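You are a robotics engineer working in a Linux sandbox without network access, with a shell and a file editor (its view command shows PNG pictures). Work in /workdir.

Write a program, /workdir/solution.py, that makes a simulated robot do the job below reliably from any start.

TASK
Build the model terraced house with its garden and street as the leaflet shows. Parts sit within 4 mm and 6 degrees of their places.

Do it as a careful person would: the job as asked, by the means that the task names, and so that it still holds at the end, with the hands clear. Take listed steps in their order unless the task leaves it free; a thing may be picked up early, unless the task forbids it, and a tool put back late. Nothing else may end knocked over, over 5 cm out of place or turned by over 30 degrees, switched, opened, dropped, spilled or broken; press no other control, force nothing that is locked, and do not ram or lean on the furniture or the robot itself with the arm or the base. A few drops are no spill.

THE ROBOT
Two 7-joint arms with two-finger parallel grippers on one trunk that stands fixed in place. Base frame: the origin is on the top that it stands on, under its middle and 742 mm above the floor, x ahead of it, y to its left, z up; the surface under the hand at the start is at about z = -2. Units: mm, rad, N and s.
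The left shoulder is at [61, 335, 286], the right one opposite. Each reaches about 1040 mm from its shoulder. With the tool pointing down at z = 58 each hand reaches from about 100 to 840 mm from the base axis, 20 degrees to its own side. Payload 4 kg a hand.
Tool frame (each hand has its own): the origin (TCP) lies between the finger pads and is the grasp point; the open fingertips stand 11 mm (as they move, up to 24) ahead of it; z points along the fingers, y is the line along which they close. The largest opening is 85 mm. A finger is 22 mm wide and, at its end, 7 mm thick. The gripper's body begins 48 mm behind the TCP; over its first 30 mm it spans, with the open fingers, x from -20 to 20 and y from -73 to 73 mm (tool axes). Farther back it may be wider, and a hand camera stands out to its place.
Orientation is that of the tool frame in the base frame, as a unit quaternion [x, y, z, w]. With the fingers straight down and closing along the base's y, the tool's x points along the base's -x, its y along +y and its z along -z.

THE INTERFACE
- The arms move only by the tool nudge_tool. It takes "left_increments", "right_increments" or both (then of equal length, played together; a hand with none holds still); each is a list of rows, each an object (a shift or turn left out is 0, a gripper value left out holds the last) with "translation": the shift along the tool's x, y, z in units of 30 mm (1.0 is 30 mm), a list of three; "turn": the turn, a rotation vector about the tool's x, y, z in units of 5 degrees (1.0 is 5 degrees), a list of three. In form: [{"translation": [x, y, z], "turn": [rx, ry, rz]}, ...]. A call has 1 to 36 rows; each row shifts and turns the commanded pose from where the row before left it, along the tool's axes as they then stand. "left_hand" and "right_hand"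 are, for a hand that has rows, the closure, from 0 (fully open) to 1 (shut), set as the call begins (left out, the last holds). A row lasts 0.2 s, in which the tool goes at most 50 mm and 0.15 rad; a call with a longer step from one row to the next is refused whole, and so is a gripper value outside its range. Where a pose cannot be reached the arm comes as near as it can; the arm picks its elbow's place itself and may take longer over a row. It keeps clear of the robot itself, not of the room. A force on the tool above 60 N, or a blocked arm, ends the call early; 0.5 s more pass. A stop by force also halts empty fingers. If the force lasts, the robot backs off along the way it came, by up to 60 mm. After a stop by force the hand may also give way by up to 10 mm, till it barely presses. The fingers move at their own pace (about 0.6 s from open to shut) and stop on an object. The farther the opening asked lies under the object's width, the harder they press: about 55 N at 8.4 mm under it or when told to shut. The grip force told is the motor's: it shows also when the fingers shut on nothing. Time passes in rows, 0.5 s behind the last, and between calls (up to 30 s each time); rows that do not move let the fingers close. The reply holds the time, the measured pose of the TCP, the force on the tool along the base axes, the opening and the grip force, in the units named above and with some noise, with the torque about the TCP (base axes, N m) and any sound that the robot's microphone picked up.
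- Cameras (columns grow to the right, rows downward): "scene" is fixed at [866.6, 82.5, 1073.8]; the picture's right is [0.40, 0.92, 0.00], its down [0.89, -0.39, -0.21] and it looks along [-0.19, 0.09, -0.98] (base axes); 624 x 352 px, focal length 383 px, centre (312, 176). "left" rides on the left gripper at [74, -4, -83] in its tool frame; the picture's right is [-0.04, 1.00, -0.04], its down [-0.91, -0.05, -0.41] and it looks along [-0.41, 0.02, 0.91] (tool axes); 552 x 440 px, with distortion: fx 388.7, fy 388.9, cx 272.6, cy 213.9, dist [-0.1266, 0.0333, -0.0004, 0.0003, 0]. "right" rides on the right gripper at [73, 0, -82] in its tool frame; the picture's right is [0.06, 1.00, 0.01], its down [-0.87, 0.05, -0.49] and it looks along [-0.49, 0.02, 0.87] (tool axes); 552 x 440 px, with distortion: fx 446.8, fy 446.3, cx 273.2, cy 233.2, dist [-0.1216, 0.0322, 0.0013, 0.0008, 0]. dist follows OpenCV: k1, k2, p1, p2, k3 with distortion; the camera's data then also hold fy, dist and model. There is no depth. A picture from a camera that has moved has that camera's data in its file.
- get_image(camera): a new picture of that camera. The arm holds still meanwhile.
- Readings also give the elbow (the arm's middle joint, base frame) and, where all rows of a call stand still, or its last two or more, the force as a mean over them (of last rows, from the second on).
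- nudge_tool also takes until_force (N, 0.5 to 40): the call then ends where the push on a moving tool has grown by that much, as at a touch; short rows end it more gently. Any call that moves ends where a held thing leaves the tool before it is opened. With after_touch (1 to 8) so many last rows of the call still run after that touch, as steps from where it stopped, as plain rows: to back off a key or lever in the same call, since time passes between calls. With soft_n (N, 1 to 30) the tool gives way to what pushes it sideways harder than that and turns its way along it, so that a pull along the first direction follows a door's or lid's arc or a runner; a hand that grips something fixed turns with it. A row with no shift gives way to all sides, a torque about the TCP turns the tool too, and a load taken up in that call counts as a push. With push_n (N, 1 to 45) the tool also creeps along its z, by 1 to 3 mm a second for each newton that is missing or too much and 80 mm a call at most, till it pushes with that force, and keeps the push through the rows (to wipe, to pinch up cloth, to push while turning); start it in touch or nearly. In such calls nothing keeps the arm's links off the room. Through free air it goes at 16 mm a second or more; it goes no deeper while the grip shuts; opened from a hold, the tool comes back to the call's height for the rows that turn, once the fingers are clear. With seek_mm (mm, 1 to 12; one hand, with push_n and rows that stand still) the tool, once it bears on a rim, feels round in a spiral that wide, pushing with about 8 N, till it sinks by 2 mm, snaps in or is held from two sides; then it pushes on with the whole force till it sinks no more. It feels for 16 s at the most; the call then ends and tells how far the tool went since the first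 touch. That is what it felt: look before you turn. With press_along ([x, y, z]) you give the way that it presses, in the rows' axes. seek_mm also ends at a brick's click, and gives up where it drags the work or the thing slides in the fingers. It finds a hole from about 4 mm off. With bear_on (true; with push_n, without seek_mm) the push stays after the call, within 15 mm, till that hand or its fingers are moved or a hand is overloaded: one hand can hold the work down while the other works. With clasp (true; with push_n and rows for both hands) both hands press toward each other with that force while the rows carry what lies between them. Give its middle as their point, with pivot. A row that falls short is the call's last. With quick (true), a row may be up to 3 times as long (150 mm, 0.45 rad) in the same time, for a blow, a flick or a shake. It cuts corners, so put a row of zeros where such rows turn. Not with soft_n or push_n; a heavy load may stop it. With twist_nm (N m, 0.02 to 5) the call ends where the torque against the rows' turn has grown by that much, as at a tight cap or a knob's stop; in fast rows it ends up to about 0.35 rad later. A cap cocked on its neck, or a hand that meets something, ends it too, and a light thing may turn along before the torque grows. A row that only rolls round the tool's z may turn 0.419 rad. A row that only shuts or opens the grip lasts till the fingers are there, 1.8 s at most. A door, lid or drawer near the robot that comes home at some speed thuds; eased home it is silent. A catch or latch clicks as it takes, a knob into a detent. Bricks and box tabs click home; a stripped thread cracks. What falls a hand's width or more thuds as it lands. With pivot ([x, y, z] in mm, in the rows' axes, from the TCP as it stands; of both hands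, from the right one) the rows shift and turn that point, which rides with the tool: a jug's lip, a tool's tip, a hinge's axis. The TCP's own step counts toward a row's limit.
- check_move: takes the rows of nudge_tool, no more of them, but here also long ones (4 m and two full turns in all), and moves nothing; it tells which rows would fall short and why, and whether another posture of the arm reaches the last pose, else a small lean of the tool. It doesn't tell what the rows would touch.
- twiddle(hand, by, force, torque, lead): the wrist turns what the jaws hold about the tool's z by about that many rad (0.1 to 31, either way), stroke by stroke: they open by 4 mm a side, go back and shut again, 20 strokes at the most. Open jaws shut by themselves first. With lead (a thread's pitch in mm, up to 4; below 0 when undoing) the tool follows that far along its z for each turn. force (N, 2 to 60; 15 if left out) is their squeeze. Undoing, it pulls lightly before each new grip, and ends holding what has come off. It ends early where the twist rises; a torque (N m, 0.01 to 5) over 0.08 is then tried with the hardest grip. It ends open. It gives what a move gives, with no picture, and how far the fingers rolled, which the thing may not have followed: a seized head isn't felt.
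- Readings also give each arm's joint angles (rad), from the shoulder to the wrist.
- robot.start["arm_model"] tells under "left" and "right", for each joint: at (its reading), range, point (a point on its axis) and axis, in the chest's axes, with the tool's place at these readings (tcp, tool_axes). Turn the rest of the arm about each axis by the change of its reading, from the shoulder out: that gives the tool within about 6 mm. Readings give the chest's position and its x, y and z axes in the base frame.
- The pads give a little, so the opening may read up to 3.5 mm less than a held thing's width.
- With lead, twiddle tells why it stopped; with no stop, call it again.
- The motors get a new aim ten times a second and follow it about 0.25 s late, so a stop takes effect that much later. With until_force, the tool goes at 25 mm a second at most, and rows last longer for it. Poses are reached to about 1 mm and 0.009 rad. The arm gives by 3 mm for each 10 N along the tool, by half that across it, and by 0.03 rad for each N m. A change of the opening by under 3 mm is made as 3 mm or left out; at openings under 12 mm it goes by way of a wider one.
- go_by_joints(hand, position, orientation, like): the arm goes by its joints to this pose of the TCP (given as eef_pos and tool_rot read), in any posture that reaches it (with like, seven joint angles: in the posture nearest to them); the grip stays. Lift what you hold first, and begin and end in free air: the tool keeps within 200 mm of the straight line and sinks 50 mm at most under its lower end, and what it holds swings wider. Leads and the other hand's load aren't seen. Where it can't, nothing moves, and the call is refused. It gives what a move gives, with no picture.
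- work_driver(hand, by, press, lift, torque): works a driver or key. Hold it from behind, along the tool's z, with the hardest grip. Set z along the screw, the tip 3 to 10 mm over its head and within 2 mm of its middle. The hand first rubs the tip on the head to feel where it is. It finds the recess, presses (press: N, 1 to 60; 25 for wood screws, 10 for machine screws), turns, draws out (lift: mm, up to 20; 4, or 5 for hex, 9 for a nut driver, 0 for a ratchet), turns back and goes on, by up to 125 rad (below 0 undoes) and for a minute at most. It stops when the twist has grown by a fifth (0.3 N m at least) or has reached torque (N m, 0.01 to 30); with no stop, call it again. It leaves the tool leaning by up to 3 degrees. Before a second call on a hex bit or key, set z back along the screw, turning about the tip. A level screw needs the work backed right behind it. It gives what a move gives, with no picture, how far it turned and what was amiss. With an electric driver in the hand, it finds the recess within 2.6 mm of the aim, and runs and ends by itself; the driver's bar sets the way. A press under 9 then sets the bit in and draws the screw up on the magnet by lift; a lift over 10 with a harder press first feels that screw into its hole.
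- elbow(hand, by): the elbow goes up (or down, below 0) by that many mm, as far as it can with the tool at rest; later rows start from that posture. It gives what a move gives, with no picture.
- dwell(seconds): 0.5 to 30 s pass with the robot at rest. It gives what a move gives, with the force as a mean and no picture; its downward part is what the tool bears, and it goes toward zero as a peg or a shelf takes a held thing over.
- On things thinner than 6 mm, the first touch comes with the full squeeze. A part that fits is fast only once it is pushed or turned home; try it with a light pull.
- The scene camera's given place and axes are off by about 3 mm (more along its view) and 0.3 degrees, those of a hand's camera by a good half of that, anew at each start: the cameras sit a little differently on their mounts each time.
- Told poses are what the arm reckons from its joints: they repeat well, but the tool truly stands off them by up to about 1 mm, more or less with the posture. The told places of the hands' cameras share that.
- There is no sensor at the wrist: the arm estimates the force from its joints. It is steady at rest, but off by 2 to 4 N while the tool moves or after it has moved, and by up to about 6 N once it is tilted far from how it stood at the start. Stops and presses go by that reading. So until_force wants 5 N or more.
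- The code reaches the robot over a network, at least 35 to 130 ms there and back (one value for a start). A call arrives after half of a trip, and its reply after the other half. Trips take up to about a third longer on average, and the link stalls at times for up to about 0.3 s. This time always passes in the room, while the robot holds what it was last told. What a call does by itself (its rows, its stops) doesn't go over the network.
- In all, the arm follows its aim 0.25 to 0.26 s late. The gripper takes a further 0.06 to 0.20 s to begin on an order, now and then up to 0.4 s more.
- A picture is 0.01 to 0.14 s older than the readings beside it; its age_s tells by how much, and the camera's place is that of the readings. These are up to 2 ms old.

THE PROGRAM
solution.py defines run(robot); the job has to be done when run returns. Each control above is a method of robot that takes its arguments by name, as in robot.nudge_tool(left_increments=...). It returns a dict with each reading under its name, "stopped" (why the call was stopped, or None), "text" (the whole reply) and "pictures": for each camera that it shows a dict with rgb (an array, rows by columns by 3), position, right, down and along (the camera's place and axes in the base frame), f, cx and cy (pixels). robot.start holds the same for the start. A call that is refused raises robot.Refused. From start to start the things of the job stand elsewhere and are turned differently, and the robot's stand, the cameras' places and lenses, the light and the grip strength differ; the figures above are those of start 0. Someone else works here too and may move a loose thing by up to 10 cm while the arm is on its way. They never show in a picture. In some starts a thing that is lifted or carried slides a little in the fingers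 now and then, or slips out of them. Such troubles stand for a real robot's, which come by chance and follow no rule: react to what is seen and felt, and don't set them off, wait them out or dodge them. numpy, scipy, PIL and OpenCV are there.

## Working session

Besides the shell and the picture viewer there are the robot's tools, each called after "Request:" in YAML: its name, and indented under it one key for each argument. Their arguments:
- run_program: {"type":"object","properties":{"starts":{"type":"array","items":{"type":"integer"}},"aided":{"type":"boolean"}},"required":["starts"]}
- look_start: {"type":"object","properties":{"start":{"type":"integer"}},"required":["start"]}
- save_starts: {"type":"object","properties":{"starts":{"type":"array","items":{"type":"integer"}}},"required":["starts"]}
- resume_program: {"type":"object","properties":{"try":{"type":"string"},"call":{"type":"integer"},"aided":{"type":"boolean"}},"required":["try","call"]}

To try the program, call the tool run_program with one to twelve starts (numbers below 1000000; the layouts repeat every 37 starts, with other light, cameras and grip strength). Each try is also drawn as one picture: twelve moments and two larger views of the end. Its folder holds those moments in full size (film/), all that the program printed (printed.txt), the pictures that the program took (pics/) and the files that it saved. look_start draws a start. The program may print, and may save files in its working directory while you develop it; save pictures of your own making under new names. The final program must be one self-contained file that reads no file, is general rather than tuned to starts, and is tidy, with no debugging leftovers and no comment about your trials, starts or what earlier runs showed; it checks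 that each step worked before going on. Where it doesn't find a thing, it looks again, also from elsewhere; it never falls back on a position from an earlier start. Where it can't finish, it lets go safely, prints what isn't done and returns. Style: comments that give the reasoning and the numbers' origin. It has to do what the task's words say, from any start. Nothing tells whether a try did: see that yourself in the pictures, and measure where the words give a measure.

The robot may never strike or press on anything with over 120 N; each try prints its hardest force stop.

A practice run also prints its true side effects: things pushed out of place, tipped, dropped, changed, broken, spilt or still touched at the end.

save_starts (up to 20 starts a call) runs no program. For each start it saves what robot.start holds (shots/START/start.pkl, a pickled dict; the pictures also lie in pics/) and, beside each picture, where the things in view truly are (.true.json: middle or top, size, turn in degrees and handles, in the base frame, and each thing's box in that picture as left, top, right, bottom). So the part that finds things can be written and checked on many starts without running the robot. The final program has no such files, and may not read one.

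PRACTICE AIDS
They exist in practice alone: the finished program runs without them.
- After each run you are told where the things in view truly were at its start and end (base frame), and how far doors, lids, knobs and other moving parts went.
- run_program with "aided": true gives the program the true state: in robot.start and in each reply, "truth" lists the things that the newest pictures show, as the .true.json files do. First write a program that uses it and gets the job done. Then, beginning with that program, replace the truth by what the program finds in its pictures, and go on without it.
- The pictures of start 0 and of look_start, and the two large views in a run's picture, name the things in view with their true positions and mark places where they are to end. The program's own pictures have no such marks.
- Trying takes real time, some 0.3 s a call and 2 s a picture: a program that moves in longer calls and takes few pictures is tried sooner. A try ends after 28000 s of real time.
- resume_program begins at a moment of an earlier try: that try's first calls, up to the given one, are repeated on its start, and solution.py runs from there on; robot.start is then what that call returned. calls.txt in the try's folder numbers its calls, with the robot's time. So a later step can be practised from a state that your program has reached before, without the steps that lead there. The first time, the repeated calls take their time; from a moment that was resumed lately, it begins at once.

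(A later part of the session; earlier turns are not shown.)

```bash
cd /workdir && cat src/01_geom.py src/02_shapes.py
```

```text
"""Builds the model terraced house, with its garden and street, in the leaflet's order."""
import itertools
from collections import Counter
from functools import cached_property, lru_cache
from typing import NamedTuple

import cv2
import numpy as np
from scipy.spatial import ConvexHull
from scipy.spatial.transform import Rotation

X, Y, Z = np.eye(3)
DEG = np.pi / 180


# ---------------------------------------------------------------------------------------------
# Poses: 4 x 4 matrices, in mm and rad
# ---------------------------------------------------------------------------------------------

def pose(position=(0, 0, 0), turn=(0, 0, 0)):
    """The pose with this position and this rotation vector."""
    matrix = np.eye(4)
    matrix[:3, :3] = cv2.Rodrigues(np.asarray(turn, float))[0]
    matrix[:3, 3] = position
    return matrix


def poses(positions, turns):
    """Many poses at once."""
    positions, turns = np.broadcast_arrays(positions, turns)
    matrices = np.tile(np.eye(4), (len(turns), 1, 1))
    matrices[:, :3, :3], matrices[:, :3, 3] = Rotation.from_rotvec(np.array(turns, float)).as_matrix(), positions
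    return matrices


def frame(position, x_axis, y_axis, z_axis):
    matrix = np.eye(4)
    matrix[:3] = np.column_stack([x_axis, y_axis, z_axis, position])
    return matrix


def inv(matrix):
    return np.linalg.inv(matrix)


def apply(matrix, points):
    return np.asarray(points) @ matrix[:3, :3].T + matrix[:3, 3]


def rotate(matrix, vectors):
    return np.asarray(vectors) @ matrix[:3, :3].T


def raised(matrix, height):
    return pose((0, 0, height)) @ matrix


def turn_between(start, end):
    """Rotation vector, in base axes, that takes one pose's axes to the other's."""
    return Rotation.from_matrix(end[:3, :3] @ start[:3, :3].T).as_rotvec()


def squared(matrix):
    """The pose with its axes made exactly square and of unit length."""
    return pose(matrix[:3, 3], Rotation.from_matrix(unit(matrix[:3, :3])).as_rotvec())


def near(first, second, mm, degrees):
    return length((first - second)[:3, 3]) < mm and length(turn_between(first, second)) < degrees * DEG


def length(vectors):
    return np.linalg.norm(vectors, axis=-1)


def unit(vectors):
    return vectors / np.maximum(length(vectors), 1e-9)[..., None]


# ---------------------------------------------------------------------------------------------
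# Shapes: every thing is a few convex solids, with printed lines and coloured patches
# ---------------------------------------------------------------------------------------------

# Colours as ranges of log(red / green), log(blue / green) and brightness. They are wide enough for
# the cameras' casts (about 0.1 either way) and for faces in shade (a third as bright as the top).
COLOURS = {
    "wood": ((0.02, 0.30), (-0.50, -0.14), (60, 255)),
    "cream": ((-0.08, 0.12), (-0.22, 0.05), (50, 255)),
    "white": ((-0.12, 0.12), (-0.12, 0.10), (140, 255)),
    "tiles": ((-0.08, 0.15), (-0.12, 0.12), (30, 255)),
    "slate": ((-0.12, 0.08), (-0.01, 0.20), (40, 160)),
    "glass": ((-0.40, 0.08), (-0.08, 0.30), (10, 200)),
    "black": ((-0.06, 0.20), (-0.15, 0.15), (0, 75)),
    "brick": ((0.28, 0.90), (-0.55, 0.05), (25, 170)),
    "stock": ((0.06, 0.30), (-0.40, -0.10), (30, 150)),
    "clay": ((0.26, 0.75), (-0.85, -0.12), (45, 220)),
    "red": ((0.70, 2.50), (-0.70, 0.60), (15, 160)),
    "leaf": ((-1.20, -0.25), (-1.40, -0.30), (20, 150)),
    "lawn": ((-0.35, -0.05), (-0.80, -0.10), (80, 230)),
    "paper": ((-0.12, 0.15), (-0.25, 0.10), (140, 255)),
    "print": ((-0.05, 0.90), (-0.55, 0.10), (20, 220)),
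    "felt": ((-0.70, -0.08), (-0.25, 0.02), (20, 130)),
}


def box(xs, ys, zs):
    """Corners of a box; a single number stands for that much to either side of zero."""
    spans = [(-span, span) if np.isscalar(span) else span for span in (xs, ys, zs)]
    return np.array(list(itertools.product(*spans)), float)


def prism(outline, height):
    return np.array([(x, y, z) for x, y in outline for z in (0, height)], float)


def ring(radius, z, x=0.0, y=0.0, sides=20):
    angles = np.arange(sides + 1) * 2 * np.pi / sides
    return np.column_stack([x + radius * np.cos(angles), y + radius * np.sin(angles),
                            np.full(sides + 1, float(z))])


def turned(profile, x=0.0, y=0.0, sides=20):
    """Corners of a solid of revolution, from (radius, height) pairs."""
    return np.vstack([ring(radius, z, x, y, sides)[:-1] for radius, z in profile])


def peg(x, y, foot, top):
    return turned([(2.5, foot), (2.5, top - 2.5), (1.2, top)], x, y)


class Solid:
    """The convex hull of some corners, as planes (outward normal, offset), edges and triangles."""

    def __init__(self, corners, colour):
        hull = ConvexHull(corners)
        self.colour = colour
        self.corners = corners[hull.vertices]
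        self.low, self.high = self.corners.min(0), self.corners.max(0)
        self.middle = (self.low + self.high) / 2
        self.radius = length(self.corners - self.middle).max()
        self.planes = np.unique(hull.equations.round(5) + 0.0, axis=0)
        self.triangles, self.normals = corners[hull.simplices], hull.equations[:, :3]
        self.edges = [(*corners[np.delete(hull.simplices[i], k)], self.normals[i], self.normals[j])
                      for i, row in enumerate(hull.neighbors) for k, j in enumerate(row)
                      if i < j and self.normals[i] @ self.normals[j] < 0.9999]

    def outside(self, points):
        """How far points lie outside (at least); negative inside."""
        return (points @ self.planes[:, :3].T + self.planes[:, 3]).max(-1)

    def crossing(self, origins, rays, swell=0.0):
        """Where the lines origin + t * ray enter and leave; they miss where enter > leave."""
        height = origins @ self.planes[:, :3].T + self.planes[:, 3] - swell
        rate = rays @ self.planes[:, :3].T
        rate = np.where(np.abs(rate) < 1e-9, 1e-9, rate)
        t = -height / rate
        return np.where(rate < 0, t, -np.inf).max(-1), np.where(rate > 0, t, np.inf).min(-1)


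class Shape:
    """A thing's model, with sample points on its edges and faces to compare with pictures.

    solids:  (corners, colour); one without a colour takes up room but is not looked for
    lines:   (points, outward normal) of printed lines and the rims of holes
    patches: (corners of a box, colour) for the surface inside that box
    """

    def __init__(self, solids, lines=(), patches=(), scale=1.0, pitch=1.5):
        self.solids = [Solid(corners * scale, colour) for corners, colour in solids]
        self.corners = np.vstack([solid.corners for solid in self.solids])
        self.low, self.high = self.corners.min(0), self.corners.max(0)
        self.middle = (self.low + self.high) / 2
        self.radius = length(self.corners - self.middle).max()
        drawn = [solid for solid in self.solids if solid.colour]
        edges = [edge for solid in drawn for edge in solid.edges]
        for points, normal in lines:
            points = np.asarray(points, float) * scale
            edges += [(a, b, normal, normal) for a, b in zip(points, points[1:])]
        points, steps, sides = self._along(edges, pitch)
        # Shuffled, so that the first few samples stand for all.
        bare = np.random.default_rng(0).permutation(np.flatnonzero(self.outside(points) > -0.1))
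        self.points, self.steps, self.sides = points[bare], steps[bare], sides[bare]
        # Facets that meet at under 25 degrees stand for a smooth surface: only its outline shows.
        bend = (self.sides[:, 0] * self.sides[:, 1]).sum(1)
        self.sharp = (bend < np.cos(25 * DEG)) | (bend > 0.9999)
        self.cage = np.vstack([self.corners, self._along(
            [edge for solid in self.solids for edge in solid.edges], 3.0)[0]])
        self._paint(drawn, [(corners * scale, colour) for corners, colour in patches])

    @staticmethod
    def _along(edges, pitch):
        """Points along edges, the stretch of edge each stands for, and the two faces' normals."""
        edges = np.array(edges, float)
        counts = np.maximum(1, np.round(length(edges[:, 1] - edges[:, 0]) / pitch)).astype(int)
        which = np.repeat(np.arange(len(edges)), counts)
        steps = ((edges[:, 1] - edges[:, 0]) / counts[:, None])[which]
        index = np.concatenate([np.arange(count) + 0.5 for count in counts])
        return edges[which, 0] + steps * index[:, None], steps, edges[which, 2:]

    def _paint(self, solids, patches, count=900):
        """Scatters spots over the outer surface and notes each one's normal and colour."""
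        triangles = np.vstack([solid.triangles for solid in solids])
        normals = np.vstack([solid.normals for solid in solids])
        number = list(COLOURS).index
        colours = np.array([number(solid.colour) for solid in solids for _ in solid.triangles])
        areas = length(np.cross(triangles[:, 1] - triangles[:, 0], triangles[:, 2] - triangles[:, 0]))
        longest = length(triangles - np.roll(triangles, 1, axis=1)).max(1)
        areas *= np.clip(12 * longest / areas, 1, 3)     # narrow faces tell most about the place
        random = np.random.default_rng(0)
        which = random.choice(len(areas), count, p=areas / areas.sum())
        spots = (triangles[which] * random.dirichlet(np.ones(3), count)[:, :, None]).sum(1)
        normals, colours = normals[which], colours[which]
        for corners, colour in patches:
            colours[((spots > corners.min(0) - 0.01) & (spots < corners.max(0) + 0.01)).all(1)] = number(colour)
        bare = self.outside(spots + 0.5 * normals) > 0.2
        self.spots, self.spot_normals, self.spot_colours = spots[bare], normals[bare], colours[bare]

    def outside(self, points):
        return np.min([solid.outside(points) for solid in self.solids], axis=0)

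    def clearance(self, points, enough):
        """How near the nearest point comes; distances over `enough` are not worked out."""
        points = points[((points > self.low - enough) & (points < self.high + enough)).all(1)]
        for solid in self.solids if len(points) else ():
            margin = max(enough, 0)
            near = points[((points > solid.low - margin) & (points < solid.high + margin)).all(1)]
            if len(near):
                enough = min(enough, solid.outside(near).min())
        return enough

    def blocks(self, eye, points, swell, spare):
        """Which sight lines from eye to points enter the shape over `spare` mm before they end."""
        reach, rays = length(points - eye), unit(points - eye)
        blocked = np.zeros(len(points), bool)
        for solid in self.solids:
            along = np.clip(rays @ (solid.middle - eye), 0, reach)
            near = np.flatnonzero(~blocked & (length(eye + rays * along[:, None] - solid.middle)
                                              < solid.radius + 3))
            if len(near):
                enter, leave = solid.crossing(eye, rays[near], swell)
                blocked[near] = (0 < enter) & (enter < leave) & (enter < reach[near] - spare)
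        return blocked


class Thing:
    """A shape at a pose in the base frame."""

    def __init__(self, name, shape, where):
        self.name, self.shape, self.pose = name, shape, where
        self.merit, self.refined = 0.0, False            # how well it matched the pictures

    @property
    def middle(self):
        return apply(self.pose, self.shape.middle)

    @property
    def corners(self):
        return apply(self.pose, self.shape.corners)

    def at(self, where):
        return Thing(self.name, self.shape, where)

    def overlaps(self, other):
        """Whether a good share of this thing's core lies in the other, or right against it."""
        core = apply(inv(other.pose) @ self.pose, 0.6 * self.shape.spots[:60] + 0.4 * self.shape.middle)
        return (length(self.middle - other.middle) < self.shape.radius + other.shape.radius
                and (other.shape.outside(core) < 3).mean() > 0.15)

    def gap(self, others, enough):
        """The narrowest gap to other things, `enough` at the most; negative where they overlap."""
        middle, corners, inward = self.middle, self.corners, inv(self.pose)
        for other in others:
            if length(other.middle - middle) < self.shape.radius + other.shape.radius + enough:
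                enough = other.shape.clearance(apply(inv(other.pose), corners), enough)
                enough = self.shape.clearance(apply(inward @ other.pose, other.shape.cage), enough)
        return enough


# --- The hand, in its tool frame (from the robot's description and its outline in pictures) ---

WIDEST = 85.2
PAD_LENGTH, PAD_HALF_WIDTH = 37.5, 11.0


def fingertip(width):
    """How far the tips stand ahead of the TCP: they swing on 57.5 mm links, from 11 to 24 mm."""
    return np.sqrt(57.5 ** 2 - (width / 2 - 5.7) ** 2) - 33


@lru_cache(maxsize=None)
def hand_shape(width):
    tip, gap = fingertip(width), width / 2
    linkage = [(14, gap + 1, tip - 39), (14, gap + 14, tip - 38), (14, gap + 29, tip - 45),
               (19.5, gap + 1, tip - 50), (19.5, gap + 14, tip - 50), (14, gap + 33, tip - 52),
               (14, 63 + 0.1 * width, -62 - 0.28 * width), (14, 58 + 0.1 * width, -72 - 0.28 * width),
               (19.5, 7, -85)]
    finger = [(box(PAD_HALF_WIDTH, (gap, gap + 7), (tip - PAD_LENGTH, tip)), "black"),
              (box(8, (gap + 7, gap + 13.5), (tip - 39, tip - 6)), None),
              (np.array([(side * x, y, z) for x, y, z in linkage for side in (-1, 1)]), None)]
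    camera = [(x, y, z) for x, z in ((60, -88), (80, -77), (98, -107), (76, -120), (36, -126), (36, -112))
              for y in (-22, 22)]
    body = [np.vstack([box(19, 22, (-47, -47)), box(24, 42, (-82, -100))]),
            turned([(30, -90), (38, -104), (38, -150), (46, -155), (50, -350)], sides=10),
            np.array(camera, float), box((-56, -28), 22, (-126, -78)), box((0, 82), 46, (-195, -145))]
    return Shape([(corners * (1, side, 1), colour) for corners, colour in finger for side in (-1, 1)]
                 + [(corners, None) for corners in body])


def pads_shape(width):
    """The two pads as they look, which is a little smaller than they are to the touch."""
    pad = box(10.5, (width / 2, width / 2 + 7.1), (-36.6, -0.9)) + fingertip(width) * Z
    rest = [box(8, (width / 2 + 7.1, width / 2 + 13.5), (-50, -7)), box(7, (width / 2 + 1, width / 2 + 13.5), (-50, -36.6))]
    return Shape([(corners * (1, side, 1), colour) for side in (-1, 1) for corners, colour in
                  [(pad, "tiles")] + [(block + fingertip(width) * Z, None) for block in rest]], pitch=0.7)


# --- The kit, as measured in close pictures, for a plot 240 mm wide; it comes in several sizes. ---
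# A part's origin is the middle of its underside. The plot's is the middle of its top, with x to
# the right and y to the back as seen from the street.

HOUSE_Y, HALF_FRONT, HALF_SIDE = 40.0, 70.0, 50.0       # the walls' middle lines
POST_TOP, WALL_HEIGHT = 132.0, 65.0
BAY, PATH = (27.0, -25.5), (-34.0, -36.0)
RAILINGS = ((-84.0, -64.0), (20.0, -64.0))
TREE, PILLAR_BOX, LAMP = (102.0, -45.0), (-85.0, -95.0), (62.0, -94.0)
CHIMNEY_X, CHIMNEY_Z, CHIMNEY_PEG = -70.0, 54.0, 87.0   # on the roof
SHORT_PEG, LONG_PEG = 12.0, 56.0
MAT_HEIGHT = 7.5


def holes(places, height):
    return [(ring(3, z, x, y), normal) for x, y in places for z, normal in ((height, Z), (0, -Z))]


def rectangle(xs, ys, z):
    return [(xs[i], ys[j], z) for i, j in ((0, 0), (1, 0), (1, 1), (0, 1), (0, 0))]


def plot_model():
    # A post is four bars that leave two grooves, 5.6 mm wide for walls of 4 mm.
    bars = [box((-8.8, 8.8), (2.8, 8.8), (0, POST_TOP)), box((2.8, 8.8), (-8.8, 2.8), (0, POST_TOP)),
            box(2.8, 2.8, (0, POST_TOP)), box((-8.8, -2.8), (-8.8, -2.8), (0, POST_TOP))]
    posts = [((bar + (HALF_FRONT, HALF_SIDE, 0)) * (i, j, 1) + (0, HOUSE_Y, 0), "cream")
             for bar in bars for i in (-1, 1) for j in (-1, 1)]
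    short = [(PATH[0], PATH[1] + side) for side in (-12, 12)] + [TREE, PILLAR_BOX, LAMP]
    short += [(x + side, y) for x, y in RAILINGS for side in (-27, 27)]
    pegs = [(peg(x, y, 0, SHORT_PEG), "wood") for x, y in short]
    pegs += [(peg(BAY[0] + side, BAY[1], 0, LONG_PEG), "wood") for side in (-11, 11)]
    return dict(solids=[(box(120, 110, (-10, 0)), "lawn")] + posts + pegs,
                lines=[(rectangle((-70, 70), (-10, 90), 0), Z), ([(-120, -66, 0), (120, -66, 0)], Z)],
                patches=[(box(120, 110, (-10, -0.1)), "wood"), (box(120, (-110, -66), 0), "white"),
                         (box(70, (-10, 90), 0), "wood")], pitch=2.0)


def wall_model(width, face, back=None, panes=()):
    half = width / 2
    patches = [(box(half, (-2, -2), (0, WALL_HEIGHT)), face), (box(half, (2, 2), (0, WALL_HEIGHT)), back or face)]
    patches += [(box(xs, (-2, -2 if back else 2), zs), "glass") for xs, zs in panes]
    return dict(solids=[(box(half, 2, (0, WALL_HEIGHT)), "wood")], patches=patches, pitch=2.0)


def roof_model():
    gable = [(x, y, z) for x in (-82, 82) for y, z in ((-66, 6), (66, 6), (-66, 8), (66, 8), (0, 51))]
    return dict(solids=[(np.array(gable, float), "slate"), (box((-48, 79), 3, (47, 62)), "clay"),
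                        (box((CHIMNEY_X - 13, CHIMNEY_X + 13), 22, (36, CHIMNEY_Z)), "tiles"),
                        (box(60, 40, (0, 6)), None)]
                + [(peg(CHIMNEY_X, side, CHIMNEY_Z, CHIMNEY_PEG), "wood") for side in (-11, 11)],
                patches=[(box((side, side), 66, (0, 51)), "brick") for side in (-82, 82)], pitch=2.0)


def mat_model(fittings):
    """The mat that the kit is laid out on; its fittings are eight pairs of bars and three pegs."""
    bars = [(box((x - 30, x + 30), (y + side * 2.8, y + side * 8.8), (0, 17)), "wood")
            for x in (-372, -224) for y in (126, 54, -18, -90) for side in (-1, 1)]
    pegs = [(peg(394, y, 0, 16), "wood") for y in (125, 65, 5)]
    return dict(solids=[(box(440.5, 163, (-MAT_HEIGHT, 0)), "wood")] + (bars + pegs if fittings else []),
                lines=[(rectangle((-436, 436), (-158.5, 158.5), 0), Z)],
                patches=[(box(436, 158.5, 0), "felt")], pitch=4.0)


def leaflet_model():
    """An A3 board on a stand, leaning back at 60 degrees; the origin is its lower edge's middle."""
    board = apply(pose(turn=60 * DEG * X), box(210, (0, 297), (-2, 0)))
    return dict(solids=[(board, "paper"), (np.vstack([board + 4 * Y, box(210, (150, 200), 0)]), None)], pitch=6.0)


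def bay_outline(half, front_half, front):
    return [(side * x, y) for x, y in ((half, 12), (half, 0), (front_half, front)) for side in (-1, 1)]


MODELS = {
    "leaflet": leaflet_model(),
    "bare mat": mat_model(False),
    "mat": mat_model(True),
    "plot": plot_model(),
    "roof": roof_model(),
    "long wall": wall_model(132.8, "print"),
    "door wall": wall_model(132.8, "cream", "wood", [((-45, -23), (8, 58)), ((6, 48), (4, 50))]),
    "yard wall": wall_model(132.8, "stock", panes=[((-17, 17), (12, 56))]),
    "window wall": wall_model(132.8, "brick", panes=[((-43, -17), (10, 55)), ((17, 43), (10, 55))]),
    "plain wall": wall_model(92.8, "brick"),
    "bay window": dict(solids=[(prism(bay_outline(24, 15, -12), 46), "cream")],
                       lines=holes([(-11, 0), (11, 0)], 46),
                       patches=[(box(xs, (-12, -2), (15, 38)), "glass") for xs in ((-22, -17), 10, (17, 22))]),
    "bay roof": dict(solids=[(prism(bay_outline(26, 17, -14), 11), "slate")],
                     lines=holes([(-11, 0), (11, 0)], 11)),
    "path": dict(solids=[(box(13, 21, (0, 10)), "cream")], lines=holes([(0, -12), (0, 12)], 10),
                 patches=[(box(13, 21, (10, 10)), "tiles")]),
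    "stack": dict(solids=[(box(11, 20, (0, 24)), "brick")], lines=holes([(0, -11), (0, 11)], 24)),
    "railing": dict(solids=[(box(34, 6, (0, 11)), "brick"), (box(23, 1.2, (11, 26)), "black"),
                            (box(23, 1.2, (26, 31)), None)], lines=holes([(-27, 0), (27, 0)], 11)),
    "pot": dict(solids=[(turned([(7.2, 0), (7.2, 3)]), "clay"), (turned([(6.4, 3), (6.0, 16)]), "clay"),
                        (turned([(7.0, 16), (7.0, 19)]), "clay")], lines=holes([(0, 0)], 19)),
    "pillar box": dict(solids=[(turned([(9.5, 0), (9.5, 38)]), "red"),
                               (turned([(10.5, 38), (10.5, 41), (8, 43.5), (3, 45)]), "red")]),
    "tree": dict(solids=[(turned([(7, 0), (7, 12)]), "stock"), (turned([(3.5, 12), (3.5, 24)]), "stock"),
                         (turned([(4, 22), (11, 28), (15, 38), (14.5, 48), (11, 58), (6, 65), (1, 68)]), "leaf")]),
    "lamp": dict(solids=[(turned([(7, 0), (7, 12), (3, 20)]), "black"), (turned([(2.8, 20), (2.8, 66)]), "black"),
                         (turned([(4, 66), (7, 78)]), "wood"), (turned([(7.5, 78), (0.5, 86)]), "black")]),
}


ROUND = ("pot", "pillar box", "tree", "lamp")
ONE_WAY = ("plot", "mat", "leaflet", "roof", "door wall", "bay window", "bay roof")


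def period(name):
    """The turn about its own z after which a thing is the same again."""
    return 0.0 if name in ROUND else 2 * np.pi if name in ONE_WAY else np.pi


@lru_cache(maxsize=None)
def model(name, scale):
    return Shape(scale=scale, **MODELS[name])
```

```bash
cd /workdir && cat src/05_arms.py
```

```text
# ---------------------------------------------------------------------------------------------
# The arms
# ---------------------------------------------------------------------------------------------

class Mishap(Exception):
    """A step has gone wrong; it can be tried again after a fresh look."""


class Slipped(Mishap):
    """The part has left the fingers."""


def line(start, end, step=40.0, laps=0):
    """Poses, a row apart, along a straight line. The tool's z swings the shortest way while the
    tool rolls about it, with `laps` full turns added."""
    axis = np.cross(start[:3, 2], end[:3, 2])
    swing = unit(axis) * np.arctan2(length(axis), start[:3, 2] @ end[:3, 2])
    roll = turn_between(pose(turn=swing) @ start, end) @ end[:3, 2] + 2 * np.pi * laps
    shift = end[:3, 3] - start[:3, 3]
    count = int(np.ceil(max(length(shift) / step, np.hypot(length(swing), roll) / 0.14, 1)))
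    shares = np.arange(1, count + 1)[:, None] / count
    path = poses(np.zeros(3), shares * swing) @ start @ poses(np.zeros(3), shares * roll * Z)
    path[:, :3, 3] = start[:3, 3] + shares * shift
    return list(path)


def pointing(position, z_axis, x_hint):
    """The pose with this z axis whose x axis is nearest to the hint."""
    y_axis = unit(np.cross(z_axis, x_hint))
    return frame(position, np.cross(y_axis, unit(z_axis)), y_axis, unit(z_axis))


class Arm:
    """One arm: its readings, its kinematics, its camera and what it holds."""

    def __init__(self, side, start):
        self.side, told = side, start["arm_model"][side]
        chest = frame(start["chest position"], *start["chest axes"])
        self.zero, self.limits = np.array(told["at"]), np.array(told["range"]).T
        self.points, self.axes = apply(chest, told["point"]), unit(rotate(chest, told["axis"]))
        self.tool = squared(chest @ frame(told["tcp"], *told["tool_axes"]))
        self.shoulder, self.wrist = self.points[1], apply(inv(self.tool), self.points[5])
        bones = length(np.diff(self.points[[1, 3, 5]], axis=0))
        self.span = bones.sum() - 12                     # the elbow stays bent by some 20 degrees
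        self.links = [Shape([(turned([(52, -45), (52, bone + 45)], sides=8), "white")], pitch=50) for bone in bones]
        # At rest the elbow is up, the wrist in the middle of its range, the hand high on its own side.
        self.rest = np.array([0.1 * np.sign(self.shoulder[1] * self.axes[0, 2]), 0.3, 0, 1.42, 0, 1.42, 0])
        self.mount = inv(self.tool) @ View(start["pictures"][side]).pose
        self.trim = np.eye(4)                            # from the camera's told pose to its true one
        self.load = self.hold = None                     # the part held, and its pose in the tool frame
        self.read(start)

    def read(self, reply):
        turn = Rotation.from_quat(reply[self.side + "_tool_rot"]).as_rotvec()
        self.pose = pose(reply[self.side + "_eef_pos"], turn)
        self.joints = np.array(reply[self.side + "_joint angles"])
        self.width, self.force = reply[self.side + "_width"], np.array(reply[self.side + "_ft_force"])

    def forward(self, joints):
        """The tool's pose, a point on each joint's axis, and those axes."""
        turns = poses(np.zeros(3), self.axes * (joints - self.zero)[:, None])
        turns[:, :3, 3] = self.points - (turns[:, :3, :3] @ self.points[..., None])[..., 0]
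        chain = np.array(list(itertools.accumulate(turns, np.matmul)))
        points, axes = (chain[:, :3, :3] @ np.dstack([self.points, self.axes])).transpose(2, 0, 1)
        return chain[-1] @ self.tool, points + chain[:, :3, 3], axes

    def stretch(self, tools):
        """By how much the wrist would lie beyond the arm's span; negative within it."""
        return length(tools[..., :3, :3] @ self.wrist + tools[..., :3, 3] - self.shoulder) - self.span

    def follow(self, joints, path):
        """The joint angles along a path, or None where the arm cannot follow it. Like the robot, this
        changes the angles as little as it can."""
        if self.stretch(np.array(path)).max() > 2:
            return None
        postures = []
        for target in path:
            for _ in range(8):
                tool, points, axes = self.forward(joints)
                miss = np.r_[(target - tool)[:3, 3] / 1000, turn_between(tool, target)]
                rates = np.vstack([np.cross(axes, tool[:3, 3] - points).T / 1000, axes.T])
                joints = joints + rates.T @ np.linalg.solve(rates @ rates.T + 1e-5 * np.eye(6), miss)
                if length(miss) < 0.01:
                    break
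            if length(miss) >= 0.01 or min((joints - self.limits[0]).min(), (self.limits[1] - joints).min()) < 0.05:
                return None
            postures.append(joints)
        return postures

    def postures(self, tools):
        """The joint angles at these poses when the arm comes to them from rest, or None."""
        rest = self.forward(self.rest)[0]
        for laps in (0, 1, -1):
            path = [self.within_reach(tool) for tool in line(rest, tools[0], laps=laps)[2::3]] + tools
            postures = self.follow(self.rest, path)
            if postures:
                return np.array(postures[-len(tools):])
        return None

    def strain(self, tools, things):
        """A cost for how near the joints are to their limits at these poses; infinite if the arm cannot
        get there or would touch a thing with its links."""
        postures = self.postures(tools)
        if postures is None or any(link.gap(things, 25) < 20 for link in self.body(tools[-1], postures[-1])[1:3]):
            return np.inf
        return (max(0.4 - np.minimum(postures - self.limits[0], self.limits[1] - postures).min(), 0) / 0.3) ** 2

    def hand(self, tool=None, width=None):
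        return Thing("hand", hand_shape(round(self.width if width is None else width)),
                     self.pose if tool is None else tool)

    def body(self, tool=None, joints=None):
        """The hand, the two long links and the load, now or at another pose."""
        hand = self.hand(tool)
        ends = self.forward(self.joints if joints is None else joints)[1][[1, 3, 5]]
        links = [Thing("link", link, pointing(a, b - a, Y)) for link, a, b in zip(self.links, ends, ends[1:])]
        return [hand, *links] + ([self.load.at(hand.pose @ self.hold)] if self.load else [])

    def unload(self):
        """Notes that the load is no longer held, and returns it."""
        part, self.load = self.load, None
        part.pose = self.pose @ self.hold
        return part

    def within_reach(self, tool):
        """The pose, drawn level toward the shoulder as far as the arm's span needs."""
        inward = pose(5 * unit((self.shoulder - tool[:3, 3]) * (1, 1, 0)))
        for _ in range(80):
            tool = inward @ tool if self.stretch(tool) > -5 else tool
        return tool

    def trim_camera(self, view):
        """Corrects the camera's told place, which is off by up to 4 mm, by where it sees the pads."""
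        pads, view.hands = Thing("pads", pads_shape(self.width), self.pose), []
        search(pads, [view], [], Play([], self.pose, 2, 0), (BROAD, BROAD, SOFT, SOFT, SHARP, SHARP), 300)
        fit([pads], [view], [Play([pads], self.pose, 2, 0)], reaches=(3, 2, 2, 1.5))
        self.trim = self.trim @ inv(view.pose) @ self.pose @ inv(pads.pose) @ view.pose

    def looking(self, eye, target, heading):
        """The tool pose that puts the camera at `eye`, with the target a little above the picture's
        middle (clear of the fingers) and the picture's top toward `heading`."""
        camera = pointing(eye, target - eye, np.cross(target - eye, heading)) @ pose(turn=-4 * DEG * X)
        return camera @ inv(self.mount)


class Rig:
    """Both arms, moving among the things that are known."""

    ROOM = 14.0                                          # mm kept clear on the way

    def __init__(self, robot):
        self.robot, self.things = robot, []
        self.arms = self.left, self.right = Arm("left", robot.start), Arm("right", robot.start)

    def other(self, arm):
        return self.left if arm is self.right else self.right

    def obstacles(self, *but):
        return [thing for thing in self.things if thing not in (*but, self.left.load, self.right.load)]

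    def note(self, reply):
        for arm in self.arms:
            arm.read(reply)
        return reply["stopped"]

    def picture(self, arm=None):
        """A new view from an arm's camera, or from the scene camera."""
        camera = arm.side if arm else "scene"
        view = View(self.robot.get_image(camera=camera)["pictures"][camera])
        if arm:
            arm.pose = view.pose @ inv(arm.mount)        # told with one more digit than the quaternion
            view.arm, view.pose = arm, view.pose @ arm.trim
            view.hands = [arm.hand(), *self.other(arm).body()[:3]]
        else:
            view.hands = [*self.left.body()[:3], *self.right.body()[:3]]
        return view

    def move(self, arm, path, **options):
        """Takes the tool through the poses, a row each. Returns why it stopped early, or None."""
        steps = [inv(a) @ b for a, b in zip([arm.pose, *path], path)]
        rows = [{"translation": (step[:3, 3] / 30).tolist(),
                 "turn": (turn_between(np.eye(4), step) / (5 * DEG)).tolist()} for step in steps]
        for first in range(0, len(rows), 36):
            stopped = self.note(self.robot.nudge_tool(**{arm.side + "_increments": rows[first:first + 36]}, **options))
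            if arm.load and (arm.width < 1.5 or "left the tool" in (stopped or "")):
                raise Slipped(f"the {arm.unload().name} has slipped out")
            if stopped:
                return stopped
        return None

    def settle(self, arm, goal):
        """Takes the tool the last millimetre or so. The arm ignores such short steps, so it goes by way of
        a pose a little higher."""
        for _ in range(3):
            if not near(arm.pose, goal, 0.25, 0.15):
                self.move(arm, line(arm.pose, raised(goal, 2.5), 10) + [goal] * 3)

    def set_width(self, arm, width):
        self.move(arm, [arm.pose], **{arm.side + "_hand": float(np.clip(1 - width / WIDEST, 0, 1))})

    def room(self, arm, tool, joints, enough=ROOM):
        """The narrowest gap between an arm, with its load, and the things and the other arm."""
        things, partner = self.obstacles(), self.other(arm).body()
        for piece in arm.body(tool, joints):
            # The robot's own guard keeps the arms farther apart than they need be.
            enough = piece.gap(partner, piece.gap(things, enough) + 15) - 15
        return enough

    def route(self, arm, goal):
        """A clear path to a pose: straight, or else up, across and down, as low as will do."""
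        start, lowest = arm.pose, max(arm.pose[2, 3], goal[2, 3])
        ways = [[start, goal]]
        for height, upright in itertools.product(np.arange(lowest, max(lowest + 60, 430), 50), (False, True)):
            ends = [pointing(end[:3, 3], -Z, end[:3, 0]) if upright else end for end in (start, goal)]
            ways.append([arm.within_reach(raised(end, height - end[2, 3])) for end in ends])
        at_start = self.room(arm, start, arm.joints)
        for (up, over), laps in itertools.product(ways, (0, 1, -1)):
            # The arm follows late and cuts corners, so the path rests for a row at each.
            path = line(start, up) + [up] + line(up, over, laps=laps) + [over] + line(over, goal, 30)
            path = line(start, goal, laps=laps) if up is start else path
            postures = arm.follow(arm.joints, path)
            if not postures:
                continue
            at_goal = self.room(arm, goal, postures[-1])
            if at_goal < 2:
                return None
            checks = [(tool, joints) for a, b, joints in zip([start, *path], path, postures) for tool in line(a, b, 14)]
            if all(self.room(arm, tool, joints) >= min(self.ROOM, *[
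                    gap - 1 + 0.1 * length((tool - end)[:3, 3]) for gap, end in ((at_start, start), (at_goal, goal))])
                   for tool, joints in checks[::4] + checks):
                return path
        return None

    def travel(self, arm, goal):
        """Takes the tool to a pose by a clear path. Says whether it got there."""
        path = self.route(arm, goal)
        return bool(path) and not self.move(arm, path) and near(arm.pose, goal, 4, 2)

    def straighten(self, arm):
        """Goes to the rest posture by the joints, out of whatever posture the arm is in."""
        tool = arm.forward(arm.rest)[0]
        self.note(self.robot.go_by_joints(hand=arm.side, position=tool[:3, 3].tolist(), like=arm.rest.tolist(),
                                          orientation=Rotation.from_matrix(tool[:3, :3]).as_quat().tolist()))

    def park(self, arm):
        """Takes an arm to rest. Its elbow wanders over many moves, and is put back here."""
        tool = arm.forward(arm.rest)[0]
        parked = near(arm.pose, tool, 10, 3) or self.travel(arm, tool)
        if parked and np.abs(arm.joints - arm.rest).max() > 0.3:
            self.straighten(arm)
        return parked

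    def go(self, arm, goal):
        """Takes the tool to a pose; where there is no way, first the other arm goes to rest, then this one."""
        if not (self.travel(arm, goal) or self.park(self.other(arm)) and self.travel(arm, goal)
                or self.park(arm) and self.travel(arm, goal)):
            raise Mishap(f"there is no clear way for the {arm.side} arm")

    def look_down(self, arm, target, height):
        """A view of a point from above; the camera leans from the robot's side where it has to."""
        outward = unit((target - arm.shoulder) * (1, 1, 0))
        for _ in range(2):
            for back, higher in itertools.product((0, 50, 100, 160, 230), (0, 60, 120)):
                eye = target + (height + higher) * Z - back * outward
                if self.travel(arm, arm.looking(eye, target, X + outward * back / 50)):
                    self.move(arm, [arm.pose])
                    return self.picture(arm)
            self.park(self.other(arm))
        return None
```

```bash
cd /workdir && cat src/03_vision.py src/04_search.py
```

```text
# ---------------------------------------------------------------------------------------------
# Pictures, and fitting shapes to the edges in them
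# ---------------------------------------------------------------------------------------------

SHARP, SOFT, BROAD = 1.0, 2.2, 4.5      # px by which edges are blurred to find them from afar


def likeness_table():
    """How like each of COLOURS (rows) every colour of 6 bits a channel (columns) is."""
    logs = np.log(np.array(list(itertools.product(range(2, 256, 4), repeat=3))) + 10)
    traits = np.column_stack([logs[:, 0] - logs[:, 1], logs[:, 2] - logs[:, 1], logs.mean(1)])
    rows = []
    for red, blue, bright in COLOURS.values():
        low, high = np.array([red, blue, np.log(np.add(bright, 10))]).T
        rows.append(np.exp(-0.5 * length((traits - np.clip(traits, low, high)) / (0.06, 0.06, 0.2)) ** 2))
    return np.array(rows, np.float32)


LIKENESS = likeness_table()


class View:
    """One picture, freed of its distortion, with the camera's pose and the hands as they stood."""

    def __init__(self, picture):
        rgb = np.asarray(picture["rgb"], np.uint8)
        self.pose = squared(frame(picture["position"], picture["right"], picture["down"], picture["along"]))
        self.arm, self.hands = None, []
        border = 20 if "dist" in picture else 0          # room for the corners, which move outward
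        self.f, self.centre = picture["f"], np.array([picture["cx"], picture["cy"]]) - 0.5 + border
        self.size = np.array(rgb.shape[1::-1]) + 2 * border
        lens = np.array([[self.f, 0, picture["cx"] - 0.5],
                         [0, picture.get("fy", self.f), picture["cy"] - 0.5], [0, 0, 1]])
        ideal = np.array([[self.f, 0, self.centre[0]], [0, self.f, self.centre[1]], [0, 0, 1]])
        u, v = cv2.initUndistortRectifyMap(lens, np.asarray(picture.get("dist", np.zeros(5)), float), None,
                                           ideal, tuple(self.size), cv2.CV_32FC1)
        self.rgb = cv2.remap(rgb, u, v, cv2.INTER_CUBIC, borderMode=cv2.BORDER_REPLICATE)
        self.filled = (u > 2) & (v > 2) & (u < rgb.shape[1] - 3) & (v < rgb.shape[0] - 3)
        self.filled[[0, -1]] = self.filled[:, [0, -1]] = False

    @cached_property
    def tones(self):
        """Each pixel's colour, as a column of the LIKENESS table."""
        return (cv2.GaussianBlur(self.rgb, (0, 0), 0.8) // 4 @ np.array([4096, 64, 1], np.int32)).ravel()

    @cached_property
    def clear(self):
        """Which pixels show the room rather than a hand."""
        pixels = np.stack(np.meshgrid(*[np.arange(2, side, 4) for side in self.size]), -1)
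        far = apply(self.pose, 2000 * np.dstack([(pixels - self.centre) / self.f, np.ones(pixels.shape[:2])]))
        hidden = np.zeros(pixels.shape[:2], bool)
        for hand in self.hands:
            inward = inv(hand.pose)
            hidden |= hand.shape.blocks(apply(inward, self.eye), apply(inward, far.reshape(-1, 3)),
                                        2.0, 0.0).reshape(hidden.shape)
        return (self.filled & (cv2.resize(hidden.astype(np.uint8), tuple(self.size)) == 0)).ravel()

    @cached_property
    def edges(self):
        """For each width of blur, the edges near a pixel: strength times exp(2i * their angle)."""
        image = cv2.GaussianBlur(16 * np.sqrt(self.rgb.astype(np.float32) + 10), (0, 0), 0.8)
        slope = (cv2.Sobel(image, -1, 0, 1) - 1j * cv2.Sobel(image, -1, 1, 0)) / 8
        slope = np.sqrt((slope * slope).sum(2))
        crest = cv2.Canny((-100 * slope.imag).astype(np.int16), (100 * slope.real).astype(np.int16),
                          100, 100, L2gradient=True) > 0
        # The grain and the felt's speckle make slopes of up to about 4 levels a pixel.
        field = crest * slope * slope / (np.abs(slope) ** 2 + 4 ** 2)
        spread = {}
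        for blur in (SHARP, SOFT, BROAD):
            both = cv2.GaussianBlur(np.dstack([field.real, field.imag]), (0, 0), blur) * 2.5 * blur
            spread[blur] = (both / np.maximum(length(both), 1)[..., None]).view(np.complex64).ravel()
        return spread

    @property
    def eye(self):
        return self.pose[:3, 3]

    def project(self, points):
        """Pixels and depths of points."""
        local = (points - self.eye) @ self.pose[:3, :3]
        depth = local[..., 2]
        return local[..., :2] / np.maximum(depth, 1)[..., None] * self.f + self.centre, depth

    def covers(self, points):
        pixels, depth = self.project(points)
        u, v = np.clip(pixels.round().astype(int), 0, self.size - 1).T
        return (depth > 20) & (pixels > 1).all(-1) & (pixels < self.size - 2).all(-1) & self.filled[v, u]

    def shows(self, thing, points, others):
        """Which of these points of a thing (base frame) are in the picture and not hidden."""
        shown = self.covers(points)
        shown[shown] = in_sight(self.eye, points[shown], thing, [*others, *self.hands])
        return shown

    def outline(self, thing, others):
        """A thing's visible edge samples: base-frame points and the stretch each stands for. With None
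        for the others, all that face the camera."""
        shape = thing.shape
        sight = apply(inv(thing.pose), self.eye) - shape.points
        first, second = ((shape.sides * sight[:, None]).sum(2) > 0).T
        drawn = np.where(shape.sharp, first | second, first ^ second)
        points, steps = apply(thing.pose, shape.points[drawn]), rotate(thing.pose, shape.steps[drawn])
        shown = slice(None) if others is None else self.shows(thing, points, others)
        return points[shown], steps[shown]

    def edge_lines(self, points, steps):
        """Edge samples in the picture: pixels, unit normals and lengths."""
        pixels = self.project(points)[0]
        along = self.project(points + steps)[0] - pixels
        return pixels, unit(along[:, ::-1] * (1, -1)), length(along)

    def nearest_edges(self, pixels, normals, reach):
        """Along each normal, the offset (px) and contrast of the likeliest edge within reach."""
        offsets = np.arange(-reach - 1.5, reach + 1.6, 0.5)
        image, profile = self.rgb.astype(np.float32), 0
        for aside in (-2, -1, 0, 1, 2):                  # averaging along the edge quiets the grain
            at = (pixels + aside * normals[:, ::-1] * (1, -1))[:, None] + offsets[:, None] * normals[:, None]
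            profile = profile + cv2.remap(image, at.astype(np.float32), None, cv2.INTER_CUBIC,
                                          borderMode=cv2.BORDER_REPLICATE) / 5
        slope = length(profile[:, 3:] - profile[:, :-3]) / 1.5
        before, here, after = slope[:, :-2], slope[:, 1:-1], slope[:, 2:]
        offsets = (offsets[3:] + offsets[:-3])[1:-1] / 2
        merit = np.sqrt(here) * ((here >= before) & (here > after)) * np.exp(-0.5 * (offsets / reach) ** 2)
        pick = np.arange(len(pixels)), merit.argmax(1)
        before, here, after = before[pick], here[pick], after[pick]
        between = 0.25 * (before - after) / np.minimum(before - 2 * here + after, -1e-6)
        return offsets[pick[1]] + np.clip(between, -0.25, 0.25), here * (merit[pick] > 0)


def in_sight(eye, points, thing, others):
    """Which points of a thing can be seen from the eye, past the thing itself and the others."""
    seen = np.ones(len(points), bool)
    reach, rays = length(points - eye), unit(points - eye)
    for other in [thing] + [other for other in others if other is not thing]:
        along = np.clip(rays @ (other.middle - eye), 0, reach)
        near = seen & (length(eye + rays * along[:, None] - other.middle) < other.shape.radius + 3)
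        if near.any():
            into = inv(other.pose)
            swell, spare = (-0.25, 0.0) if other is thing else (1.0, 6.0)
            seen[near] = ~other.shape.blocks(apply(into, eye), apply(into, points[near]), swell, spare)
    return seen


class Play:
    """A doubt shared by the poses of some things or views: they may shift, turn and grow together.

    The spreads (mm, degrees; one number or three) are along and about the axes of `axes`, a pose in
    the base frame or, with `own`, in each member's own frame.
    """

    def __init__(self, members, axes, shift, turn, growth=0.0, own=False):
        self.members, self.axes, self.own = members, axes.copy(), own
        self.spread = np.r_[np.ones(3) * shift, np.ones(3) * turn * DEG, growth]
        self.taken, self.change = np.zeros(7), np.eye(4)    # so far: in spreads, and as a matrix

    def rates(self, member, points, gradients):
        """How edges at these points would move in the picture if they moved with a member."""
        if member not in self.members:
            return np.zeros((len(points), 7))
        axes = member.pose @ self.axes if self.own else self.axes
        arms, gradients = apply(inv(axes), points), gradients @ axes[:3, :3]
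        return np.column_stack([gradients, np.cross(arms, gradients), (arms * gradients).sum(1)]) * self.spread

    def take(self, step):
        self.taken += step
        step = step * self.spread
        change = self.axes @ pose(step[:3], step[3:6]) @ np.diag([*[1 + step[6]] * 3, 1]) @ inv(self.axes)
        self.change = change @ self.change
        for member in self.members:
            member.pose = member.pose @ change if self.own else change @ member.pose


def fit(things, views, plays, others=(), reaches=(5, 4, 3, 2, 2, 1.5, 1.5), focus=None):
    """Moves things and views, within their plays, till the things' edges lie on the pictures'.

    Robust least squares, with the search for edges narrowed round by round. Edges far from
    `focus` count less, so that what is measured there does not hang on distant features.
    """
    for reach in reaches:
        rows, misses, weights = [], [], []
        for view, thing in itertools.product(views, things):
            points, steps = view.outline(thing, [*things, *others])
            if len(points) < 4:
                continue
            pixels, normals, lengths = view.edge_lines(points, steps)
            miss, contrast = view.nearest_edges(pixels, normals, reach)
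            slant = -((pixels - view.centre) * normals).sum(1) / view.f
            gradients = rotate(view.pose, np.column_stack([normals, slant])) * view.f
            gradients /= view.project(points)[1][:, None]
            rows.append(np.hstack([play.rates(thing, points, gradients) - play.rates(view, points, gradients)
                                   for play in plays]))
            misses.append(miss)
            # One reading for each 4 px of edge, good to half a pixel where the contrast is fair.
            weight = np.minimum(lengths / 4, 1) * contrast ** 2 / (contrast ** 2 + 15 ** 2) / 0.5 ** 2
            if focus is not None:
                weight /= 1 + (length(points[:, None] - focus).min(1) / 45) ** 2
            weights.append(weight)
        if not rows:
            return
        rows, misses, weights = np.vstack(rows), np.concatenate(misses), np.concatenate(weights)
        taken, step = np.concatenate([play.taken for play in plays]), np.zeros(rows.shape[1])
        for _ in range(4):
            trust = weights / (1 + ((misses - rows @ step) / (0.4 * reach)) ** 2) ** 2
            step = np.linalg.solve(rows.T @ (rows * trust[:, None]) + np.eye(len(step)),
                                   rows.T @ (trust * misses) - taken)
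        for play, part in zip(plays, step.reshape(-1, 7)):
            play.take(part)



# ---------------------------------------------------------------------------------------------
# Searching: many poses of a shape are compared with the pictures at once
# ---------------------------------------------------------------------------------------------

def tally(shape, trials, view, blur, edges, spots, stress=np.float32(1)):
    """For each trial pose: the sums of edge agreement, edge weight, colour likeness and colour weight
    over those of the given edge samples and spots that face the camera and fall in the picture."""
    local = (inv(view.pose)[:3].astype(np.float32) @ trials.astype(np.float32)).transpose(1, 0, 2)
    eyes = np.column_stack([-np.einsum("inj,in->nj", local[..., :3], local[..., 3]),
                            (local[..., 0] ** 2).sum(0)])
    local = np.ascontiguousarray(local)

    def columns(vectors, last):
        return np.vstack([vectors.T, np.ones(len(vectors)) * last]).astype(np.float32)

    def facing(points, normals):
        return eyes @ columns(normals, -(points * normals).sum(1))

    def project(points):
        x, y, depth = local @ columns(points, 1)
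        near = 1 / np.maximum(depth, 1)
        x, y = x * near, y * near
        u, v = (np.clip(side * np.float32(view.f) + np.float32(middle + 0.5), 0, int(size) - 1).astype(np.int32)
                for side, middle, size in zip((x, y), view.centre, view.size))
        return x, y, near, v * int(view.size[0]) + u

    x, y, near, pixel = project(shape.points[edges])
    first, second = (facing(shape.points[edges], shape.sides[edges, k]) > 0 for k in (0, 1))
    dx, dy, dz = local @ columns(shape.steps[edges], 0)
    dx, dy = dx - x * dz, dy - y * dz
    square, field = dx * dx + dy * dy + 1e-9, view.edges[blur][pixel]
    weight = np.sqrt(square) * near * (view.clear[pixel] & ((first ^ second) | first & shape.sharp[edges]))
    # An edge between two faces in view may well be faint, so the outline counts double.
    weight *= stress + stress * (first ^ second)
    agreement = (field.real * (dx * dx - dy * dy) + field.imag * 2 * dx * dy) / square
    _, _, near, pixel = project(shape.spots[spots])
    area = np.maximum(facing(shape.spots[spots], shape.spot_normals[spots]), 0) * near * near * view.clear[pixel]
    likeness = LIKENESS[shape.spot_colours[spots], view.tones[pixel]]
    return np.array([(agreement * weight).sum(1), weight.sum(1), (likeness * area).sum(1), area.sum(1)])


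def merit(shape, sums, edge_count, spot_count):
    """Edge agreement times colour likeness, from 0 to 1; less for a pose that is barely in view."""
    unseen = 0.04 / 300                                  # as if 4% more samples, 300 mm off, disagreed
    edges = sums[0] / (sums[1] + unseen * edge_count * length(shape.steps[:50]).mean())
    return np.maximum(edges, 0.01) * sums[2] / (sums[3] + unseen * spot_count / 2)


class Match:
    """Judges poses near a thing's present one, by those of its samples that nothing hides there."""

    def __init__(self, thing, views, others, count=150):
        self.shape, self.samples = thing.shape, []
        edges = np.arange(min(len(self.shape.points), 12 * count))
        spots = np.arange(min(len(self.shape.spots), 2 * count))
        self.counts = len(edges), len(spots)
        for view in views:
            eye = apply(inv(thing.pose), view.eye)
            # Faces seen nearly edge-on may turn either way within the search.
            slant = (self.shape.sides[edges] * unit(eye - self.shape.points[edges])[:, None]).sum(2)
            drawn = edges[(slant.max(1) > 0) & (self.shape.sharp[edges] | (slant.min(1) < 0.1))]
            turned_to = spots[(self.shape.spot_normals[spots] * (eye - self.shape.spots[spots])).sum(1) > 0]
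            shown = view.shows(thing, apply(thing.pose, np.vstack([self.shape.points[drawn],
                                                                   self.shape.spots[turned_to]])), others)
            if shown.any():
                drawn, turned_to = drawn[shown[:len(drawn)]], turned_to[shown[len(drawn):]]
                self.samples.append((view, drawn, turned_to, self.stress(thing, view, drawn)))

    @staticmethod
    def stress(thing, view, edges):
        """Any long line matches most of a slender outline, so its few crosswise edges count more."""
        _, normals, lengths = view.edge_lines(apply(thing.pose, thing.shape.points[edges]),
                                              rotate(thing.pose, thing.shape.steps[edges]))
        amounts, ways = np.linalg.eigh(normals.T @ (normals * lengths[:, None]))
        stress = 1 + (normals @ ways[:, 0]) ** 2 * np.clip(0.6 * amounts[1] / (amounts[0] + 1e-6) - 1, 0, 8)
        return (stress * lengths.sum() / (stress @ lengths + 1e-6)).astype(np.float32)

    def sums(self, trials, blur):
        return sum((tally(self.shape, trials, view, blur, *samples) for view, *samples in self.samples),
                   np.zeros((4, len(trials))))

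    def __call__(self, trials, blur=SHARP):
        return merit(self.shape, self.sums(trials, blur), *self.counts)


def likelihood(thing, views, others, blur=SOFT):
    return Match(thing, views, others)(thing.pose[None], blur)[0]


def search(thing, views, others, play, blurs=(SOFT, SOFT, SHARP, SHARP), count=120):
    """Moves a thing to the best of many random poses within the play, closing in round by round."""
    match, random = Match(thing, views, others), np.random.default_rng(0)
    best, spread = np.zeros((1, 7)), 1.0
    for blur in blurs:
        steps = np.vstack([best, best[random.integers(len(best), size=count)]
                           + random.normal(size=(count, 7)) * play.spread * spread])
        changes = poses(steps[:, :3], steps[:, 3:6])
        changes[:, :3, :3] *= 1 + steps[:, 6, None, None]
        trials = play.axes @ changes @ (inv(play.axes) @ thing.pose)
        merits = match(trials, blur)
        order = np.argsort(-merits)
        best, spread = steps[order[:5]], spread * 0.55
    thing.pose = trials[order[0]]
    return merits[order[0]]


def sweep(shape, views, places, attitudes, blur=SOFT, wanted=12, middle_shows=True):
    """The likeliest poses, three at most for one spot, out of every attitude at every place.

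    Places whose middle has none of the shape's colours drop out first. The rest are judged by a
    few samples, the best eighth of them by more, and so on.
    """
    colours = np.unique(shape.spot_colours)
    middles = places + (attitudes[:, :3] @ np.r_[shape.middle, 1]).mean(0)
    pixels = [np.clip(view.project(middles)[0].round().astype(int), 0, view.size - 1) @ (1, view.size[0])
              for view in views]
    covered = np.array([view.clear[pixel] for view, pixel in zip(views, pixels)])
    alike = np.array([LIKENESS[colours[:, None], view.tones[pixel]].max(0) for view, pixel in zip(views, pixels)])
    likely = np.flatnonzero(covered.any(0) & ((alike * covered).sum(0) >= 0.3 * middle_shows * covered.sum(0)))
    place, attitude = np.repeat(likely, len(attitudes)), np.tile(np.arange(len(attitudes)), len(likely))

    def trials(which):
        matrices = attitudes[attitude[which]]
        matrices[:, :3, 3] += places[place[which]]
        return matrices

    # Few samples go further when they are such as can be seen from above.
    up = shape.sides @ attitudes[0, 2, :3]
    edges = np.flatnonzero((up.max(1) > -0.1) & (shape.sharp | (up.min(1) < 0.4)))
    spots = np.flatnonzero(shape.spot_normals @ attitudes[0, 2, :3] > -0.1)
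    smooth = 1 / (0.12 + shape.sharp[edges].mean())      # of a smooth surface's edges few are outline
    for count in (16, 48, 150):
        if count < 150 and len(place) < 150000 / count:
            continue
        some_edges, some_spots = edges[:int(count * smooth)], spots[:count // 2 + 6]
        sums = np.zeros((4, len(place)))
        for view, cover in zip(views, covered):
            seen = np.flatnonzero(cover[place])
            for which in np.array_split(seen, 1 + len(seen) * len(some_edges) // 40000):
                sums[:, which] += tally(shape, trials(which), view, blur, some_edges, some_spots)
        order = np.argsort(-merit(shape, sums, len(some_edges), len(some_spots)))[:max(len(place) // 8, 1500)]
        place, attitude = place[order], attitude[order]
    found, rest = [], trials(slice(None))
    rivals = np.zeros(len(rest))
    while len(rest) and len(found) < wanted:
        found.append(rest[0])
        offsets = apply(inv(rest[0]), rest[:, :3] @ np.r_[shape.middle, 1]) - shape.middle
        apart = length(offsets) + shape.radius * np.abs(rest - rest[0])[:, :3, :3].max((1, 2))
        rivals += (np.abs(offsets) < shape.high - shape.middle + 6).all(1)
        keep = (apart > 8 + shape.radius / 6) & (rivals < 3)
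        rest, rivals = rest[keep], rivals[keep]
    return found


def spun(shape, attitude, span, step):
    """An attitude, set on z = 0 with its middle over the origin, at headings `step` mm apart at its rim."""
    corners = rotate(attitude, shape.corners - shape.middle)
    standing = pose(-corners[:, 2].min() * Z) @ attitude @ pose(-shape.middle)
    count = max(1, round(span * length(corners[:, :2]).max() / step))
    return poses(np.zeros(3), np.outer(np.arange(count) * span / count, Z)) @ standing


def toppled(shape, down):
    """The attitude in which a shape comes to rest once it has fallen toward one of its own directions."""
    planes = Solid(shape.corners, None).planes
    for _ in range(4):
        down = planes[np.argmin(-(planes @ np.r_[shape.middle, 1]) / np.maximum(planes[:, :3] @ down, 1e-6)), :3]
    return pose(turn=Rotation.align_vectors(-Z, down)[0].as_rotvec())


def lattice(half_x, half_y, step):
    return np.array(list(itertools.product(np.arange(-half_x, half_x, step), np.arange(-half_y, half_y, step), [0.0])))
```

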